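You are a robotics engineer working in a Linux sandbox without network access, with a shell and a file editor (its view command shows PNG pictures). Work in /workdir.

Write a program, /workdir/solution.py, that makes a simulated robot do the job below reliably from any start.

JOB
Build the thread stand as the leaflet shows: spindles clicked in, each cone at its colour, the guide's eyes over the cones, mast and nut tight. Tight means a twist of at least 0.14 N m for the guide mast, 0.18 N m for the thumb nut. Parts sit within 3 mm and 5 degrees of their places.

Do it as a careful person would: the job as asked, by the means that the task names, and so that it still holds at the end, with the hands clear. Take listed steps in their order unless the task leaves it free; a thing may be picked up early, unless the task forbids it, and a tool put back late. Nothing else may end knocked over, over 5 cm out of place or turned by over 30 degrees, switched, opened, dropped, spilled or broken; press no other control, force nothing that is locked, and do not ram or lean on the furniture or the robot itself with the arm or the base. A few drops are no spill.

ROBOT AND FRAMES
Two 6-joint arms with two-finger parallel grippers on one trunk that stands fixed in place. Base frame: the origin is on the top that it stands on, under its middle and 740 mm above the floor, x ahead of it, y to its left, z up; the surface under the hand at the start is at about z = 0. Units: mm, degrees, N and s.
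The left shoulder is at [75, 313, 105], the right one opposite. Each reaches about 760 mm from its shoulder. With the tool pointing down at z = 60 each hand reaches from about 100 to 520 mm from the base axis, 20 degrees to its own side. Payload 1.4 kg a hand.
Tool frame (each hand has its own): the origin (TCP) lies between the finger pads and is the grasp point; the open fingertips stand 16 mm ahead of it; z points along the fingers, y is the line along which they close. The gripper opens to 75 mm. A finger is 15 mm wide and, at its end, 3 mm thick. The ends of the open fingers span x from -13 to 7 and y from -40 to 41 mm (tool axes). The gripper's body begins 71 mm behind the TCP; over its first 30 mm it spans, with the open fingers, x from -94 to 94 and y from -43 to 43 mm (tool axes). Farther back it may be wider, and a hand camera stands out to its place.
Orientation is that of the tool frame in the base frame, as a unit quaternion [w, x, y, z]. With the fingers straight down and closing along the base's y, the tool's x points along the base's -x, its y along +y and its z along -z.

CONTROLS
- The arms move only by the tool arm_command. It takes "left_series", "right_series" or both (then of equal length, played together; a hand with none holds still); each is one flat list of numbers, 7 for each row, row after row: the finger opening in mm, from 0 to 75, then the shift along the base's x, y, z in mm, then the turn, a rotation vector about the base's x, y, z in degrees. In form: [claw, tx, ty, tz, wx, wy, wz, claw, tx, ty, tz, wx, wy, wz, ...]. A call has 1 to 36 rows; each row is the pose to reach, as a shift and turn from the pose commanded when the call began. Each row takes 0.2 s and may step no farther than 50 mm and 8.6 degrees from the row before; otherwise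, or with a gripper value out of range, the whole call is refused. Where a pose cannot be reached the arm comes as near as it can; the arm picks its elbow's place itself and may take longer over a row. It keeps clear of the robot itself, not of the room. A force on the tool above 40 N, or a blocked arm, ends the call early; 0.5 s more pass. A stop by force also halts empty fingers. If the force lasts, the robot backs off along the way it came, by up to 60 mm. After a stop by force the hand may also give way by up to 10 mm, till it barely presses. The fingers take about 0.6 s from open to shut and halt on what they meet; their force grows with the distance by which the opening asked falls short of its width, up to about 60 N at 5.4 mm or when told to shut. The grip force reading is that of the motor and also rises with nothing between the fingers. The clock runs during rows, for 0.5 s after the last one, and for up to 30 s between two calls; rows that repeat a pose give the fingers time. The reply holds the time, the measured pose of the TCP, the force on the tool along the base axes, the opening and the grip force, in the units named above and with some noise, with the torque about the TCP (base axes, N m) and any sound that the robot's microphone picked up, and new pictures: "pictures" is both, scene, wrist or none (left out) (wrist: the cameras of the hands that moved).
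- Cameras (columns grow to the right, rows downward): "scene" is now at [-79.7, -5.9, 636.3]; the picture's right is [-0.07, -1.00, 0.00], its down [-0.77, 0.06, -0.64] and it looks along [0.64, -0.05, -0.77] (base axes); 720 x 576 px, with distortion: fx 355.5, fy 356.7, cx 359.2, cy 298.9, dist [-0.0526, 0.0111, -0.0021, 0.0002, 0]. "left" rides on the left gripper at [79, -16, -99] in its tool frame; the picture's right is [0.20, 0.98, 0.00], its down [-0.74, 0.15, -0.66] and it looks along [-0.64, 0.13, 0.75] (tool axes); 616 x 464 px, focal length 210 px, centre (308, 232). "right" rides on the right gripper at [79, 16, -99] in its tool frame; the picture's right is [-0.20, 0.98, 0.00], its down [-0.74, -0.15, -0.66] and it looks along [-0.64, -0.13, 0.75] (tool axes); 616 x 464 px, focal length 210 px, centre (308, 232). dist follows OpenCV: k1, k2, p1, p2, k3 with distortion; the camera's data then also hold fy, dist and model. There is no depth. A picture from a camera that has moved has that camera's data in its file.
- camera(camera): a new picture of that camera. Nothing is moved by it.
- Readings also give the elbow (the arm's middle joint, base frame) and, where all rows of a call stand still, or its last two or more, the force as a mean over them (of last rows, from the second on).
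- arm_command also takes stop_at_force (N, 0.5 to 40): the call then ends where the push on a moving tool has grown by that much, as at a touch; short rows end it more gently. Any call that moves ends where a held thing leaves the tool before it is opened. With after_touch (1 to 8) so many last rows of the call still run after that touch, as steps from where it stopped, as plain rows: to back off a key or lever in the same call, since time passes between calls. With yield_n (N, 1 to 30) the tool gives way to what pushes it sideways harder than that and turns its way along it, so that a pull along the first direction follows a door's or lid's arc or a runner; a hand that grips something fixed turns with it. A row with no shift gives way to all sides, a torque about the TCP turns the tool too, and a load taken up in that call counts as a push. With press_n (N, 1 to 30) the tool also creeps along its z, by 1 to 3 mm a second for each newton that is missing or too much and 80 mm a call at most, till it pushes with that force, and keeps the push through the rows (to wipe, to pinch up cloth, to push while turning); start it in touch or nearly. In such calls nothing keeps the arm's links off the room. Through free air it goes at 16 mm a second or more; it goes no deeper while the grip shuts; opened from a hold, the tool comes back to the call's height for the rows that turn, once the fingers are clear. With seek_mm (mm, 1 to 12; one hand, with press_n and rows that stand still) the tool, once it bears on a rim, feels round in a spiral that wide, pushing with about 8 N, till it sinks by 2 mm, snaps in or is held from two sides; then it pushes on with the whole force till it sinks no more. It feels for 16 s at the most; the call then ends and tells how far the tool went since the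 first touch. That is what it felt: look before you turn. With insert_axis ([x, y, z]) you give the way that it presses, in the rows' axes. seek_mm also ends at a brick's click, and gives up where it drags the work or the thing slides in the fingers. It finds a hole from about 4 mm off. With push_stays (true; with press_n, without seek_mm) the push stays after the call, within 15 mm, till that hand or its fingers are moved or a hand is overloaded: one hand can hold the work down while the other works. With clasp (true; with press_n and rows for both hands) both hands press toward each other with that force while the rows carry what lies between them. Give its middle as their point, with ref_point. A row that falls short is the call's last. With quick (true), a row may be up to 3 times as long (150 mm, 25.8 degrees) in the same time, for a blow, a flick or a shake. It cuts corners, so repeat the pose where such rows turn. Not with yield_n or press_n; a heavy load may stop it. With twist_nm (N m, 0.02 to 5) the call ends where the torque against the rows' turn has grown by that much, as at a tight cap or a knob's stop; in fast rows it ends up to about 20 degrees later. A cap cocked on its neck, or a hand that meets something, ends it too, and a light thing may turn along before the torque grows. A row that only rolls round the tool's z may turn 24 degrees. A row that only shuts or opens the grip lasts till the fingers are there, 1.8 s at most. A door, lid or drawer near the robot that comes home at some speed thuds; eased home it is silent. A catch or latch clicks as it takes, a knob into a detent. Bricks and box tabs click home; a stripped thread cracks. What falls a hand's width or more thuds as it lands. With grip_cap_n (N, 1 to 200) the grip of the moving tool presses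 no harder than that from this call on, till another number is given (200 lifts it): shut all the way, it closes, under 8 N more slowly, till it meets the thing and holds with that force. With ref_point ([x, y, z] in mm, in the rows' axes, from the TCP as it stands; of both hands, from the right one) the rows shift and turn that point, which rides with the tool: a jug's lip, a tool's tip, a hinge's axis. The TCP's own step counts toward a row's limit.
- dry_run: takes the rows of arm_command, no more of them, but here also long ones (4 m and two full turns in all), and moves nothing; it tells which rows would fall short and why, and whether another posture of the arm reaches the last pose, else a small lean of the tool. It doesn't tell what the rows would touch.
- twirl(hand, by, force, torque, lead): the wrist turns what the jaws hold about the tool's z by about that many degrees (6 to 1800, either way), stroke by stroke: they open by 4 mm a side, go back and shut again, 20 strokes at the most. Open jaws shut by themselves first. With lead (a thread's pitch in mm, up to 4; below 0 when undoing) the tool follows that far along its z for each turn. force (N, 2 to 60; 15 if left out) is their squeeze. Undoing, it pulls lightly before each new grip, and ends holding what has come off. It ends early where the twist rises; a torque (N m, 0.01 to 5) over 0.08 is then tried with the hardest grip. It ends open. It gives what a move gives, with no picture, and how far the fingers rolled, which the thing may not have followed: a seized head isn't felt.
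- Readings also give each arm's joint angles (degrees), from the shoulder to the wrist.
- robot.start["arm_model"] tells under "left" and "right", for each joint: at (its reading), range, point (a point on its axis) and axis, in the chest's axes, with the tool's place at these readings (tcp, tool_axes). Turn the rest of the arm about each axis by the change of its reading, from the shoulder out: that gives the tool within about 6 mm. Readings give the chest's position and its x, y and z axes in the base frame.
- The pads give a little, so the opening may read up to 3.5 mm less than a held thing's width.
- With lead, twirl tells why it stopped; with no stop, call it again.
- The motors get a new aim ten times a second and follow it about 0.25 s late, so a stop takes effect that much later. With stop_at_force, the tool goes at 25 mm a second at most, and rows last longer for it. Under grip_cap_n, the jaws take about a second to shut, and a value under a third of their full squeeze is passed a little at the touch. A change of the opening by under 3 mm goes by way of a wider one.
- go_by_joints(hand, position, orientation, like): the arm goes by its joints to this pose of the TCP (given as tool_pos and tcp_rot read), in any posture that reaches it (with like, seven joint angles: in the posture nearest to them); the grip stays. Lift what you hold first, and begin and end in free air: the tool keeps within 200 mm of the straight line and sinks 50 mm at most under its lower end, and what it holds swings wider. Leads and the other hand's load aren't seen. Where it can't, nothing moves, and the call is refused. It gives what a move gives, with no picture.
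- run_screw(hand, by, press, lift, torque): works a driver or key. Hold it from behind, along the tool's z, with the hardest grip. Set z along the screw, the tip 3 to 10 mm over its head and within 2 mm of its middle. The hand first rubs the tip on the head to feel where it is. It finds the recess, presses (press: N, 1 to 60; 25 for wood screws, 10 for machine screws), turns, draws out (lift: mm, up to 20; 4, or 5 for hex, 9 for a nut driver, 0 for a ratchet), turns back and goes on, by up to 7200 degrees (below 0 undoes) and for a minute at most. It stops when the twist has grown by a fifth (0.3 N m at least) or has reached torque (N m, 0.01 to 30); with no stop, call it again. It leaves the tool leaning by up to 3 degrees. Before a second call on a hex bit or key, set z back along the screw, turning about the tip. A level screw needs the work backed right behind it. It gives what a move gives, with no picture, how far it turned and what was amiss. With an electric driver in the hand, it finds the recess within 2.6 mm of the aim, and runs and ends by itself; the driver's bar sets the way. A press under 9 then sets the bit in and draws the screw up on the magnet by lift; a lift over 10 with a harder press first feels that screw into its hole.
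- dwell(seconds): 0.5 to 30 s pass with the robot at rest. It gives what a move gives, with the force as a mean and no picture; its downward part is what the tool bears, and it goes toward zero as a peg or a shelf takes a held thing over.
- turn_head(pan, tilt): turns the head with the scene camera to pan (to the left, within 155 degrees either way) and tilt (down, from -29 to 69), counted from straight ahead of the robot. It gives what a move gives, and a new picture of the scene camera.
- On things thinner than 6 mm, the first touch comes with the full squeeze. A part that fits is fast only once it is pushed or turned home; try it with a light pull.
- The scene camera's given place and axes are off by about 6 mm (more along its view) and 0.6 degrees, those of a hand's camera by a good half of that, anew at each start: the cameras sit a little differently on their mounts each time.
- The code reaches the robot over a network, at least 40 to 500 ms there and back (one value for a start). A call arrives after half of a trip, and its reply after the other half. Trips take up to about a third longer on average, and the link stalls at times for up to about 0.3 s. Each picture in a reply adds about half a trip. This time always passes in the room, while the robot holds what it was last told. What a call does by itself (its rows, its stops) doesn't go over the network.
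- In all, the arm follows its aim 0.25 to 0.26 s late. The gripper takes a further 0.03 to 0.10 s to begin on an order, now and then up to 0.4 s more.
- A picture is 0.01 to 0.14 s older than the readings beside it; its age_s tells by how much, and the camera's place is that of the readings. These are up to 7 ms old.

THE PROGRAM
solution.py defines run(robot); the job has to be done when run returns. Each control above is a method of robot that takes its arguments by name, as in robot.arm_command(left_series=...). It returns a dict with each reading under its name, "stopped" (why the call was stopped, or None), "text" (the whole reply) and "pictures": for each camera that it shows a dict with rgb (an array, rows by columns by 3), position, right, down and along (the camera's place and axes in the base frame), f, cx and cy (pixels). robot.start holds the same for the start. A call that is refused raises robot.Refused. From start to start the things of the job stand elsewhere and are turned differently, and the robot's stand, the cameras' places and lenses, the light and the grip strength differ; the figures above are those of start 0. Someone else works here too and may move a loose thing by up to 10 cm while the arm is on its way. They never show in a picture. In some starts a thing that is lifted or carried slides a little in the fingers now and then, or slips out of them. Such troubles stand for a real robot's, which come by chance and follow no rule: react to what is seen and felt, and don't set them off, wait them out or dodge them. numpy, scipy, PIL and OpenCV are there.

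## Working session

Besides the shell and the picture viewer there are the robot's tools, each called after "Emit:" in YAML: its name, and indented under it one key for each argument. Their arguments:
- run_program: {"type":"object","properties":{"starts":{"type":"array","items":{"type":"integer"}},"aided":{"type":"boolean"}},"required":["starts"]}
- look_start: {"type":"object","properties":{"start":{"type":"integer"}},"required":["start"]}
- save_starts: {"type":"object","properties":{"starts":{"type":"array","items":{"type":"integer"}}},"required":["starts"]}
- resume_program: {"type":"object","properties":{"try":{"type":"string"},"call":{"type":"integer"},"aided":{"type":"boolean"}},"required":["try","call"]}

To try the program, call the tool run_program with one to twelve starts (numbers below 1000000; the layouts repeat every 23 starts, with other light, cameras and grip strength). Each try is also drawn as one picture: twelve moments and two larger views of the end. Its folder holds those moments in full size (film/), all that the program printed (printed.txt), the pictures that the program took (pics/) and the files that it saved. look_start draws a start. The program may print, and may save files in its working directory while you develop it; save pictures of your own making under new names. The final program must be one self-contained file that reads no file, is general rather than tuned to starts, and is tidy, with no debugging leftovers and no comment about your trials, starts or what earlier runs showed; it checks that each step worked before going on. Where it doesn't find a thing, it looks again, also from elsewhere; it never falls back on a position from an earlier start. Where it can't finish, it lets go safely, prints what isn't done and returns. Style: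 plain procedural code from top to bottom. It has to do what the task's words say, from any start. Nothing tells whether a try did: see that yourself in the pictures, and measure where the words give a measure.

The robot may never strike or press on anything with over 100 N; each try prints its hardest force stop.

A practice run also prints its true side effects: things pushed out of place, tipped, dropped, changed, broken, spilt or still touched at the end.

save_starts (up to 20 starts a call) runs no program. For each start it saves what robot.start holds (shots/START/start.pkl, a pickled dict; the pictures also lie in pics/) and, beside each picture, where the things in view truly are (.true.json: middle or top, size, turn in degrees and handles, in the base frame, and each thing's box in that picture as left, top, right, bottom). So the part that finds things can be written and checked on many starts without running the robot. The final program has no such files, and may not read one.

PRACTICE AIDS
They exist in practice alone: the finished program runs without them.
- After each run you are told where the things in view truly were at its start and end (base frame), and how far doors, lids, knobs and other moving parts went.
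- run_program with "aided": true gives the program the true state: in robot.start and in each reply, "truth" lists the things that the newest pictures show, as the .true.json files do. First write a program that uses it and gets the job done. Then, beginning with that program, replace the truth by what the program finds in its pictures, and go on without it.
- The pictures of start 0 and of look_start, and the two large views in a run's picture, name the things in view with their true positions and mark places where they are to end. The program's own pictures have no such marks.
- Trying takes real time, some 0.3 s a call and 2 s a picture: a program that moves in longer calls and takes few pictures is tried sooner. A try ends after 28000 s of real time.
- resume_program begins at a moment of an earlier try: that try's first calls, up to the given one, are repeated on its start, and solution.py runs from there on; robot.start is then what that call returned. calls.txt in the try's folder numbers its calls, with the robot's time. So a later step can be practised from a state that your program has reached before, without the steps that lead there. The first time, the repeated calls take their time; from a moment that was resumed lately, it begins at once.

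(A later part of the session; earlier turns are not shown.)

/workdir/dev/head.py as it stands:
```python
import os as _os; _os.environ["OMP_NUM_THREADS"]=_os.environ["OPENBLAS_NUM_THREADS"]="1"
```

View /workdir/v/a.jpg

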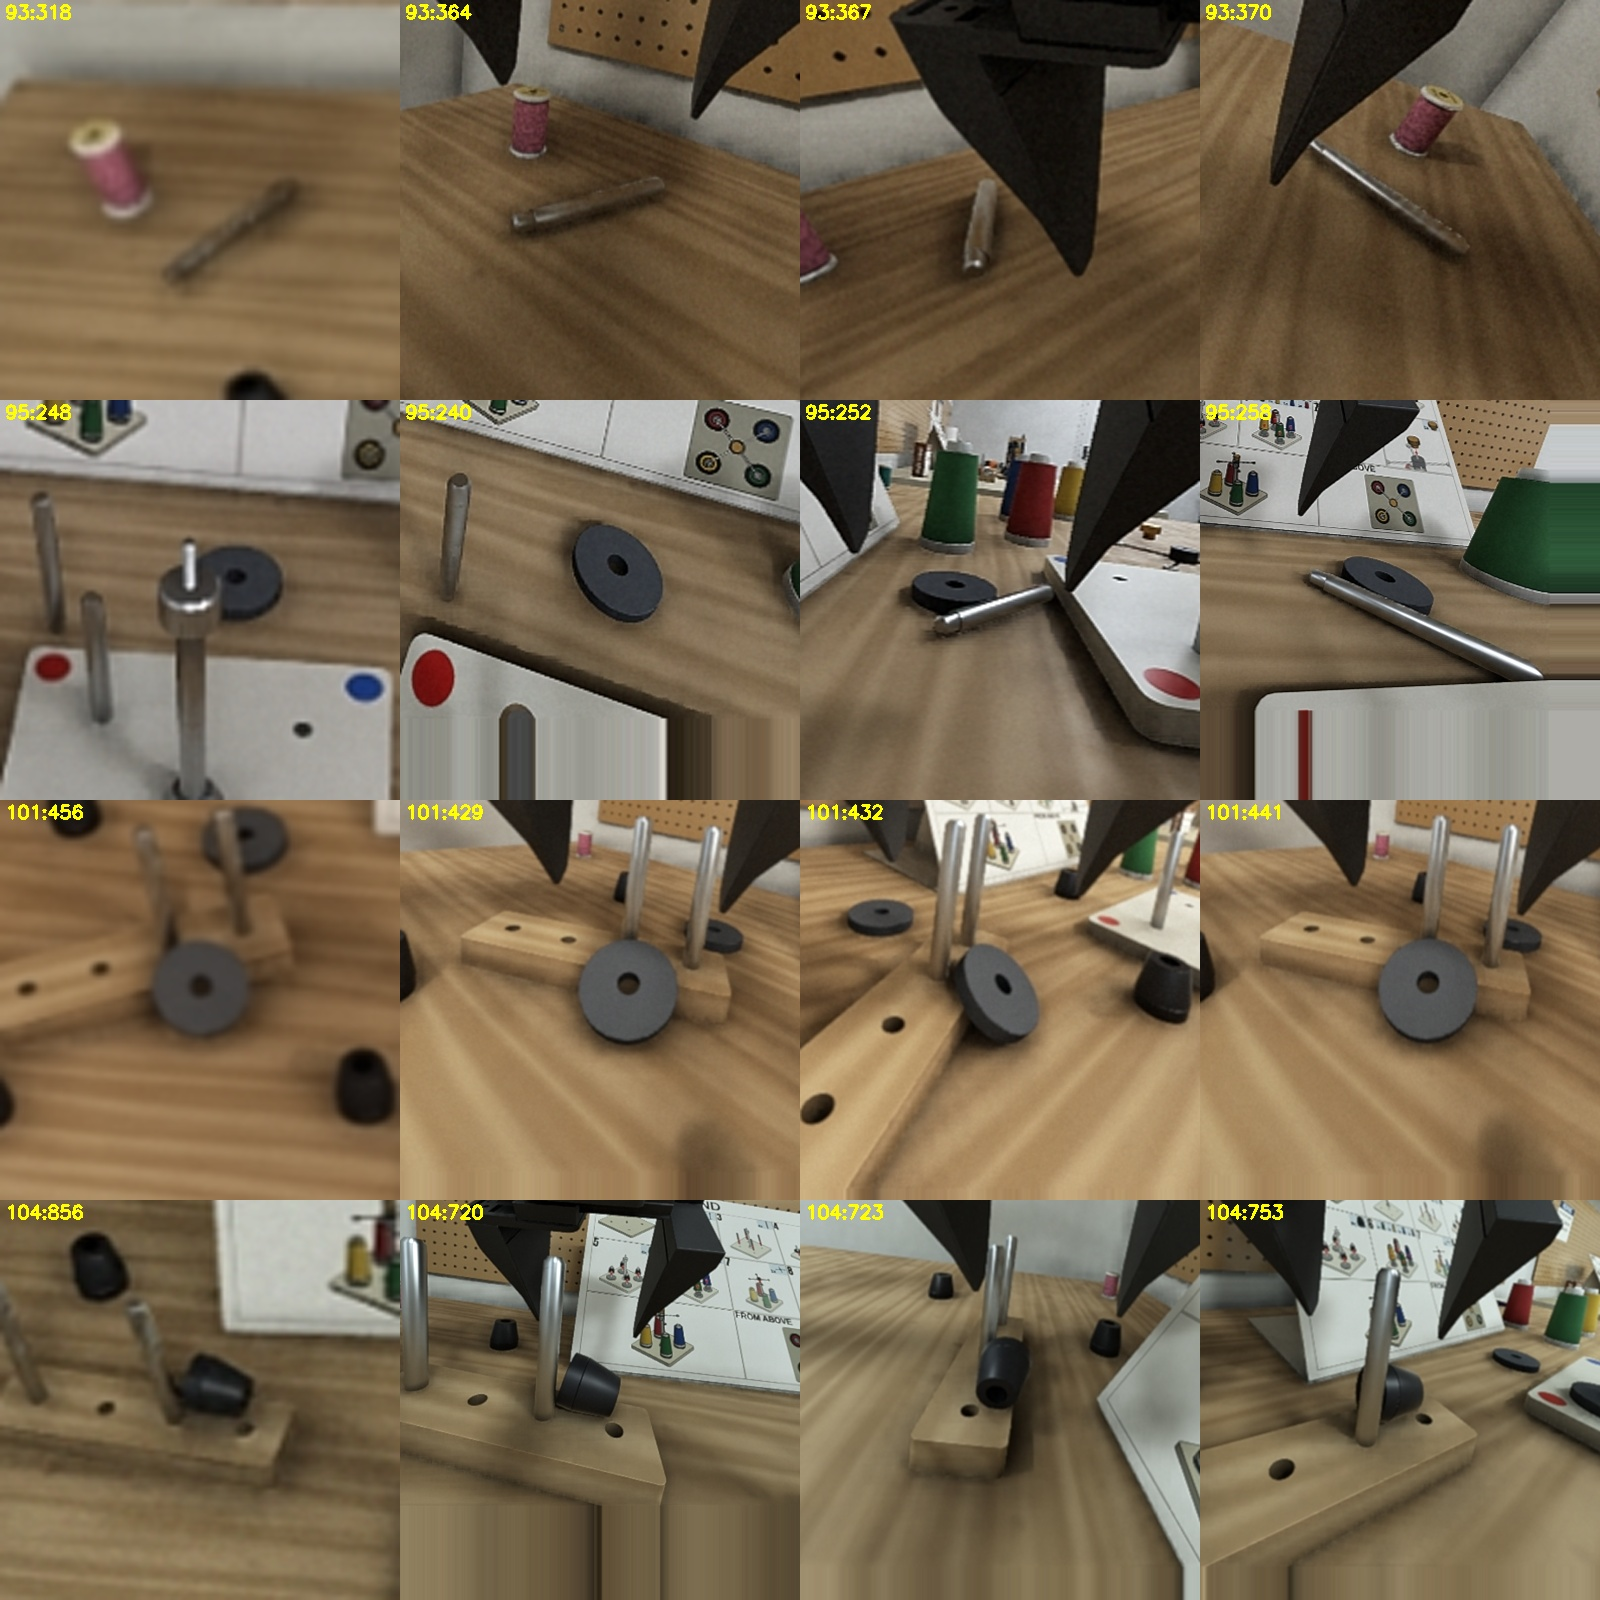

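```bash
cd /workdir; ls; wc -l src/*; cat dev/build.sh; cat src/p1*.py src/p2*.py
```

```text
__pycache__
dev
pics
runs
shots
solution.py
src
src017
src018
src020
start0
v
   251 src/p1_model.py
   202 src/p2_belief.py
   388 src/p3_vision.py
   230 src/p4_search.py
   296 src/p5_motion.py
   165 src/p6_looking.py
   205 src/p7_planning.py
   403 src/p8_handling.py
   168 src/p9_job.py
  2308 total
#!/bin/bash
# build.sh [extra files...] : development build with the logging wrapper
cd /workdir; cat dev/head.py src/p*.py "$@" dev/wrap.py > solution.py; python3 -m py_compile solution.py && wc -l solution.py
"""Builds the thread stand: mast, spindles, felt pads, adapters, cones, guide and thumb nut.

Every part is a known solid whose outline is fitted in the pictures. One Kalman filter holds the
places of the parts together with the errors of the arms and cameras, so each look also calibrates.
Lengths are in mm and angles in radians unless a name says otherwise.
"""
import itertools

import cv2
import numpy as np
from scipy.spatial.transform import Rotation

# ------------------------------------------------------------------ geometry

DEG = np.pi / 180
UP = np.array([0.0, 0.0, 1.0])
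norm = np.linalg.norm


def rot_x(angle):
    c, s = np.cos(angle), np.sin(angle)
    return np.array([[1, 0, 0], [0, c, -s], [0, s, c]])


def rot_y(angle):
    c, s = np.cos(angle), np.sin(angle)
    return np.array([[c, 0, s], [0, 1, 0], [-s, 0, c]])


def rot_z(angle):
    c, s = np.cos(angle), np.sin(angle)
    return np.array([[c, -s, 0], [s, c, 0], [0, 0, 1]])


def turn(vector):
    return cv2.Rodrigues(np.array(vector, float))[0]


def turn_vector(matrix):
    return Rotation.from_matrix(matrix).as_rotvec()


def chain(outer, inner):
    """A pose is (position, rotation matrix); this puts inner into the frame that holds outer."""
    return outer[0] + outer[1] @ inner[0], outer[1] @ inner[1]


def invert(pose):
    return -pose[0] @ pose[1], pose[1].T


def raised(pose, height):
    return pose[0] + height * UP, pose[1]


def wrap(angle, period=2 * np.pi):
    return (angle + period / 2) % period - period / 2


def heading(matrix):
    return np.arctan2(matrix[1, 0], matrix[0, 0])


def lean(pose):
    return np.arccos(np.clip(pose[1][2, 2], -1, 1))


def ramp(value, low, high):
    return np.clip((value - low) / (high - low), 0, 1)


# ------------------------------------------------------------------ the arms

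SIDE = {"left": 1.0, "right": -1.0}
OTHER = {"left": "right", "right": "left"}
SHOULDER = {hand: np.array([60.0, 300 * side, 105.0]) for hand, side in SIDE.items()}
UPPER_ARM = np.array([0.0, 0.0, 264.0])
FOREARM = np.array([-60.0, 0.0, 245.0])
WRIST = np.array([0.0, 0.0, 74.0])
TOOL = np.array([43.9, 0.0, 166.3])
JOINT_LOW = np.array([-145, -85, 26, -88, -88, -118]) * DEG
JOINT_HIGH = np.array([145, 115, 172, 88, 88, 118]) * DEG
CAMERA_AXES = Rotation.from_matrix([[0.2030, -0.7386, -0.6428], [0.9792, 0.1531, 0.1333],
                                    [0.0, -0.6565, 0.7543]]).as_matrix()
MOUNT = {hand: (np.array([78.5, -16.1 * side, -99.5]),
                np.diag([1, side, 1]) @ CAMERA_AXES @ np.diag([side, 1, 1])) for hand, side in SIDE.items()}


def links(hand, joints):
    """The poses of upper arm, forearm, wrist and tool."""
    swing = rot_z(joints[0])
    upper = SHOULDER[hand] + 20 * swing[:, 0], swing @ rot_y(joints[1])
    fore = chain(upper, (UPPER_ARM, rot_y(joints[2])))
    wrist = chain(fore, (FOREARM, rot_y(joints[3])))
    palm = chain(wrist, (WRIST, rot_x(joints[4]) @ rot_z(joints[5])))
    return upper, fore, wrist, (palm[0] + palm[1] @ TOOL, palm[1])


def forward(hand, joints):
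    return links(hand, joints)[3]


def inverse(hand, pose):
    """The joint angles for a tool pose; beyond the reach they lie outside the joints' ranges."""
    palm = pose[0] - pose[1] @ TOOL - SHOULDER[hand]
    swing = np.arctan2(palm[1], palm[0])
    axes = rot_z(-swing) @ pose[1]
    pitch = np.arctan2(axes[0, 2], axes[2, 2]) % (2 * np.pi)
    out = np.hypot(palm[0], palm[1]) - 20 - WRIST[2] * np.sin(pitch)
    high = palm[2] - WRIST[2] * np.cos(pitch)
    first, second = UPPER_ARM[2], np.hypot(FOREARM[0], FOREARM[2])
    bend = np.arccos(min(max((out ** 2 + high ** 2 - first ** 2 - second ** 2) / (2 * first * second), -1), 1))
    shoulder = np.arctan2(out, high) - np.arctan2(second * np.sin(bend), first + second * np.cos(bend))
    elbow = bend + np.arctan2(-FOREARM[0], FOREARM[2])
    return np.array([swing, shoulder, elbow, pitch - shoulder - elbow,
                     -np.arcsin(min(max(axes[1, 2], -1), 1)), np.arctan2(axes[1, 0], axes[1, 1])])


def joint_margin(joints):
    return min((joints - JOINT_LOW).min(), (JOINT_HIGH - joints).min())


def weight_torques(joints):
    """Roughly what the arm's own weight puts on each joint, in N m."""
    pitch = joints[1] + joints[2] + joints[3]
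    wrist = 1.9 * np.sin(pitch)
    elbow = wrist + 5.2 * np.sin(joints[1] + joints[2] - 14 * DEG)
    aside = np.sin(joints[4]) * np.cos(pitch)
    return np.array([0, elbow + 8.4 * np.sin(joints[1]), elbow, wrist, 0.2 * aside + 0.2 * np.tanh(4 * aside), 0])


def balls_along(start, end, radius, spacing):
    count = int(norm(np.subtract(end, start)) / spacing) + 2
    return np.c_[np.linspace(start, end, count), np.full(count, radius)]


FINGER_BALLS = np.vstack([balls_along((back + r, r, z), (6.5 - r, r, z), r, 1.5 * r) for z, back, r in (
    (14, -5, 2), (10, -9, 2.2), (5, -14, 2.8), (-1, -20, 3.5), (-9, -28, 5), (-19, -40, 7), (-32, -60, 9),
    (-52, -95, 13))] + [balls_along((-84, 29, -60), (-22, 29, -60), 12, 16)])
BODY_BALLS = np.vstack([balls_along((x, -38, -80), (x, 38, -80), 11, 13) for x in (-10, -28, -46, -65, -84)]
                       + [balls_along((x, -30, -65), (x, 30, -65), 8, 12) for x in (-20, -42, -64, -86)]
                       + [balls_along((-48, 0, -105), (-44, 0, -170), 36, 25),
                          balls_along((-15, -4, -116), (75, -15, -108), 5, 9), [[85, -17, -106, 17]]])


def hand_balls(hand, gap):
    """Balls (x, y, z, radius) in the tool's frame: those of the gripper's body and camera, and those of its fingers."""
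    finger = FINGER_BALLS + [0, gap / 2, 0, 0]
    return BODY_BALLS * [1, SIDE[hand], 1, 1], np.vstack([finger, finger * [1, -1, 1, 1]])


def placed(pose, balls):
    return np.c_[balls[:, :3] @ pose[1].T + pose[0], balls[:, 3]]


LINK_BALLS = (np.vstack([balls_along((0, 0, 30), (0, 0, 200), 38, 35), [[0, 0, 225, 50], [0, 0, 264, 52]]]),
              np.vstack([balls_along((-60, 0, 40), FOREARM, 38, 35), [[-25, 0, 20, 48]]]),
              np.array([[0, 0, 0, 45], [0, 0, 45, 40], [-62, 0, 74, 42], [-50, 0, 35, 35]], float))


# ------------------------------------------------------------------ the parts

COLOURS = ("red", "blue", "green", "yellow")
CORNERS = np.array([[1, 1, 0], [1, -1, 0], [-1, -1, 0], [-1, 1, 0]], float)
PLATE_TOP = 17.0
PLATE_HALF = 104.8
HOLES = 56.0 * CORNERS
DOTS = 89.3 * CORNERS
RACK_TOP = 20.0
RACK_HALF = np.array([88.0, 22.0, RACK_TOP / 2])
RACK_HOLES = {f"spindle {k}": np.array([44.0 * k - 66, 0, 0]) for k in range(4)}
PIN = 11.0
PART_KINDS = {**{colour: colour for colour in COLOURS}, "guide": "guide",
              **{f"{kind} {k}": kind for kind in ("pad", "adapter") for k in range(4)},
              "nut": "nut", "mast": "mast", "rack": "rack", **{name: "spindle" for name in RACK_HOLES}}


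def solid(colour, profile, rounding=0.0, creases=(), at=(0, 0, 0), axes=np.eye(3)):
    """A turned body. Its profile of (radius, height) runs out along the bottom, up, and in along the top.

    A body without a colour takes up room, but is not looked for in the pictures.
    """
    return dict(colour=colour, profile=np.array(profile, float), rounding=rounding, creases=creases,
                pose=(np.array(at, float), axes))


def drum(radius, bottom, top):
    return [(0, bottom), (radius, bottom), (radius, top), (0, top)]


def washer(inner, outer, top):
    return [(inner, 0), (outer, 0), (outer, top), (inner, top), (inner, 0)]


def cone_shape(colour):
    return [solid("grey", [(0, 0), (27.6, 0), (27.2, 8), (0, 8)], 0.8),
            solid(colour, [(0, 8), (27.2, 8), (20.4, 95), (0, 95)], 1),
            solid("grey", [(0, 95), (13, 95), (11.9, 105), (8.85, 105), (8.85, 95)], 0.6, creases=(3,))]


SHAPES = {
    "plate": [solid(None, drum(4, 0, 13))] + [solid(None, drum(11, -PLATE_TOP, -2), at=at) for at in HOLES],
    "rack": [solid(None, drum(18, -RACK_TOP, -2), at=at) for at in RACK_HOLES.values()],
    "mast": [solid("steel", [(0, 0), (17, 0), (10, 14), (7, 14), (7, 145), (14, 145), (14, 165), (2.5, 165),
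                             (2.5, 191), (0, 191)], 0.8)],
    "spindle": [solid("steel", [(0, 0), (3, 0), (4.8, 2.5), (4.8, PIN), (6, PIN), (6, 103.5), (4, 106), (0, 106)], 0.5)],
    "pad": [solid("dark", washer(6.3, 28, 10), 0.8, creases=(3,))],
    "adapter": [solid("dark", [(6.3, 0), (17.4, 0), (17.4, 8.5), (12.9, 34), (6.3, 34), (6.3, 0)], 1, creases=(4,))],
    "guide": [solid("dark", washer(3.1, 15.8, 16), 0.8, creases=(3,))]
             + [solid("light", washer(3.1, 7.9, 4), 1, at=at) for at in HOLES]
             + [solid(None, drum(2, 15, 70), at=2 * UP, axes=rot_z(angle * DEG) @ rot_y(90 * DEG))
                for angle in (45, 135, 225, 315)],
    "nut": [solid("brass", [(0, 0), (8.8, 0), (8.8, 12), (15.1, 12), (15.1, 24), (0, 24)], 1.7)],
    **{colour: cone_shape(colour) for colour in COLOURS},
}
RESTING_LEANS_DEG = {"rack": [0], "mast": [0, 91], "spindle": [90], "pad": [0], "adapter": [0, 99, 180], "guide": [0, 180],
                     "nut": [0, 62, 90, 180], **{colour: [0, 94.5] for colour in COLOURS}}


def frusta_of(shape):
    """Rows of (foot x y z, axis x y z, length, foot radius, top radius) that fill a shape."""
    rows = []
    for body in shape:
        place, axes = body["pose"]
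        for (r0, z0), (r1, z1) in zip(body["profile"], body["profile"][1:]):
            if z1 > z0:
                rows.append([*(place + z0 * axes[:, 2]), *axes[:, 2], z1 - z0, r0, r1])
    return np.array(rows)


FRUSTA = {kind: frusta_of(shape) for kind, shape in SHAPES.items()}
MIDDLE = {kind: (rows[:, 2] + rows[:, 5] * rows[:, 6]).max() / 2 * UP for kind, rows in FRUSTA.items()}


def frusta_at(kind, pose):
    rows = FRUSTA[kind]
    return np.c_[rows[:, :3] @ pose[1].T + pose[0], rows[:, 3:6] @ pose[1].T, rows[:, 6:]]


def middle_of(kind, pose):
    return pose[0] + pose[1] @ MIDDLE[kind]


def standing_on(kind, spot, axes):
    """The pose of a part so turned that has its middle over a spot and its lowest point at the spot's height."""
    rows = frusta_at(kind, (np.zeros(3), axes))
    slant = norm(rows[:, 3:5], axis=1)
    lowest = (rows[:, 2] + np.minimum(-rows[:, 7] * slant, rows[:, 5] * rows[:, 6] - rows[:, 8] * slant)).min()
    return spot - np.r_[(axes @ MIDDLE[kind])[:2], lowest], axes


# ------------------------------------------------------------------ what is believed

BELIEF = {"mean": np.zeros(0), "cov": np.zeros((0, 0)), "slots": {}}
PARTS = {}
LOST = {}
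ARMS = {}
ARM_SPREAD = np.r_[np.array([1.0, 1.2, 1.5, 2.5, 3.0, 2.0]) * DEG,        # zero error of each joint
                   np.array([0, 0.04, 0.04, 0.20, 0.6, 0]) * DEG,         # its give for each N m
                   np.array([0.06, 0.03, 0.02, 0.04, 0.06, 0.06]) * DEG,  # its play
                   2, 2, 6, np.full(3, 0.35 * DEG),                       # the camera's seat
                   3, 3, 3, np.array([1.2, 1.2, 0.1]) * DEG]              # the arm's footing
ARM_MEAN = np.r_[np.zeros(6), np.array([0, 0.06, 0.02, 0.35, 1.2, 0]) * DEG,
                 np.array([-0.13, -0.04, 0, -0.03, -0.06, -0.09]) * DEG, np.zeros(12)]
POSTURE_SPREAD = np.array([0.08, 0.1, 0.1, 0.2, 0.2, 0.15]) * DEG


def believe(name, spread, mean=0.0):
    """Starts the unknowns of this name afresh, independent of all others."""
    if name not in BELIEF["slots"]:
        BELIEF["slots"][name] = len(BELIEF["mean"]) + np.arange(len(spread))
        BELIEF["mean"] = np.pad(BELIEF["mean"], (0, len(spread)))
        BELIEF["cov"] = np.pad(BELIEF["cov"], (0, len(spread)))
    slot = BELIEF["slots"][name]
    BELIEF["mean"][slot] = mean
    BELIEF["cov"][slot] = BELIEF["cov"][:, slot] = 0
    BELIEF["cov"][slot, slot] = np.square(spread)


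def doubt(name, modes, keep=1.0):
    """Widens the belief in some unknowns; each column of modes is one way in which they may have changed."""
    slot = BELIEF["slots"][name]
    BELIEF["mean"][slot] *= keep
    BELIEF["cov"][slot] *= keep
    BELIEF["cov"][:, slot] *= keep
    BELIEF["cov"][np.ix_(slot, slot)] += modes @ modes.T


def value(name):
    return BELIEF["mean"][BELIEF["slots"][name]]


def pose_spread(sideways, height, tilt_deg, yaw_deg):
    return np.array([sideways, sideways, height, tilt_deg * DEG, tilt_deg * DEG, yaw_deg * DEG])


def about(pivot, spread):
    """The modes of a pose that may shift, and turn about a pivot that is given from its origin."""
    modes = np.eye(6)
    modes[:3, 3:] = np.cross(pivot, np.eye(3)).T
    return modes * spread


def start_belief():
    BELIEF.update(mean=np.zeros(0), cov=np.zeros((0, 0)), slots={})
    PARTS.clear()
    LOST.clear()
    believe("scene", np.r_[3.5, 3.5, 9, np.full(3, 0.45 * DEG)])
    for hand in SIDE:
        believe(hand, ARM_SPREAD, ARM_MEAN)
        believe(hand + " posture", POSTURE_SPREAD)
        ARMS[hand] = dict(joints=None, slack=np.zeros(6), gap=75.0)


def note_joints(hand, joints):
    """Takes in a new reading: the play shifts sides, and what held for the last posture fades."""
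    arm = ARMS[hand]
    if arm["joints"] is not None:
        change = joints - arm["joints"]
        arm["slack"] = np.clip(arm["slack"] + change / (0.2 * DEG), -1, 1)
        keep = np.exp(-norm(change) / (40 * DEG) - 0.05 * min(norm(change) / DEG, 1))
        doubt(hand + " posture", np.diag(POSTURE_SPREAD) * np.sqrt(1 - keep ** 2), keep)
    arm["joints"] = joints


def note_reply(reply):
    for hand, side in SIDE.items():
        if hand + "_tool_pos" in reply:
            read = np.delete(reply[hand + "_joint angles"], 2) - [0, 0, 0, 0, 90, 0]
            by_joints = forward(hand, read * [-side, 1, 1, 1, -side, -side] * DEG)[1]
            axes = Rotation.from_quat(np.roll(reply[hand + "_tcp_rot"], -1)).as_matrix()
            axes = turn(0.3 * turn_vector(by_joints @ axes.T)) @ axes
            note_joints(hand, inverse(hand, (np.array(reply[hand + "_tool_pos"], float), axes)))
            ARMS[hand].update(gap=reply[hand + "_finger_gap"], force=np.array(reply[hand + "_wrist_force"]),
                              torque=np.array(reply[hand + "_wrist_torque"]))


def joint_error(hand, joints):
    """How far the links truly stand from what the motors read."""
    errors = value(hand)
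    return (errors[:6] + errors[6:12] * weight_torques(joints) + errors[12:18] * ARMS[hand]["slack"]
            + value(hand + " posture"))


def footing(hand):
    error = value(hand)[24:]
    axes = turn(error[3:])
    return SHOULDER[hand] + error[:3] - axes @ SHOULDER[hand], axes


def pose_at(hand, joints):
    """Where the tool truly is when the motors read these angles."""
    return chain(footing(hand), forward(hand, joints + joint_error(hand, joints)))


def joints_for(hand, pose):
    """What the motors read when the tool truly is at this pose."""
    joints = inverse(hand, chain(invert(footing(hand)), pose))
    return joints - joint_error(hand, joints - joint_error(hand, joints))


def tool_pose(hand):
    return pose_at(hand, ARMS[hand]["joints"])


def arm_balls(hand, joints, gap):
    """Balls that fill the upper arm, forearm, wrist, gripper and fingers: five arrays in the base frame."""
    foot = footing(hand)
    poses = [chain(foot, pose) for pose in links(hand, joints + joint_error(hand, joints))]
    return [placed(pose, balls) for pose, balls in zip(poses + poses[3:], LINK_BALLS + hand_balls(hand, gap))]


def camera_seat(hand):
    error = value(hand)[18:24]
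    return chain(MOUNT[hand], (error[:3], turn(error[3:])))


def camera_pose(view):
    name = view["camera"]
    if name == "scene":
        return chain(view["given"], (value(name)[:3], turn(value(name)[3:])))
    return chain(pose_at(name, view["joints"]), camera_seat(name))


def set_part(name, kind, pose, spread, holder=None, pivot=0.0):
    """Puts a part at a pose in the base frame, or in the frame of the hand, plate or rack that holds it."""
    PARTS.setdefault(name, {}).update(kind=kind, pose=pose, holder=holder, misses=0, unsure=False)
    believe(name, np.zeros(6))
    doubt(name, about(pose[1] @ (pivot * UP), spread))


def forget(name):
    """The part is no longer where it was; only that place is kept, to search around it."""
    LOST[name] = middle_of(PARTS[name]["kind"], part_pose(name)) * [1, 1, 0]
    del PARTS[name]


def racked():
    """The spindles that have not left the rack."""
    return [name for name in RACK_HOLES if (PARTS[name]["holder"] == "rack" if name in PARTS else name not in LOST)]


def own_pose(name):
    (place, axes), error = PARTS[name]["pose"], value(name)
    return place + error[:3], turn(error[3:]) @ axes


def frame_of(holder):
    if holder is None:
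        return np.zeros(3), np.eye(3)
    return tool_pose(holder) if holder in SIDE else part_pose(holder)


def part_pose(name):
    return chain(frame_of(PARTS[name]["holder"]), own_pose(name))


def sensitivity(pose_of, names):
    """How a pose (shift, turn) depends on the unknowns of these parts, arms and cameras."""
    base = pose_of()
    rows = np.zeros((6, len(BELIEF["mean"])))
    names = [name for name in names if name]
    for name in set(names + [hand + " posture" for hand in names if hand in SIDE]):
        for index in BELIEF["slots"][name]:
            BELIEF["mean"][index] += 1e-4
            place, axes = pose_of()
            BELIEF["mean"][index] -= 1e-4
            change = axes @ base[1].T
            rows[:, index] = np.r_[place - base[0], change[2, 1], change[0, 2], change[1, 0]] / 1e-4
    return rows


def hand_over(name, holder):
    """From now on the part rides with this hand or the plate or, with None, stays where it is."""
    def pose_of():
        return chain(invert(frame_of(holder)), part_pose(name))
    slot = BELIEF["slots"][name]
    mapping = np.eye(len(BELIEF["mean"]))
    mapping[slot] = sensitivity(pose_of, [name, holder, PARTS[name]["holder"]])
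    PARTS[name].update(pose=pose_of(), holder=holder)
    BELIEF["mean"][slot] = 0
    BELIEF["cov"] = mapping @ BELIEF["cov"] @ mapping.T


def fuse(rows, information, pull):
    """The Kalman step for a measurement of rows @ unknowns, given in information form."""
    cross = BELIEF["cov"] @ rows.T
    gain = cross @ np.linalg.inv(np.eye(len(rows)) + information @ rows @ cross)
    BELIEF["mean"] += gain @ pull
    cov = BELIEF["cov"] - gain @ information @ cross.T
    BELIEF["cov"] = (cov + cov.T) / 2
```

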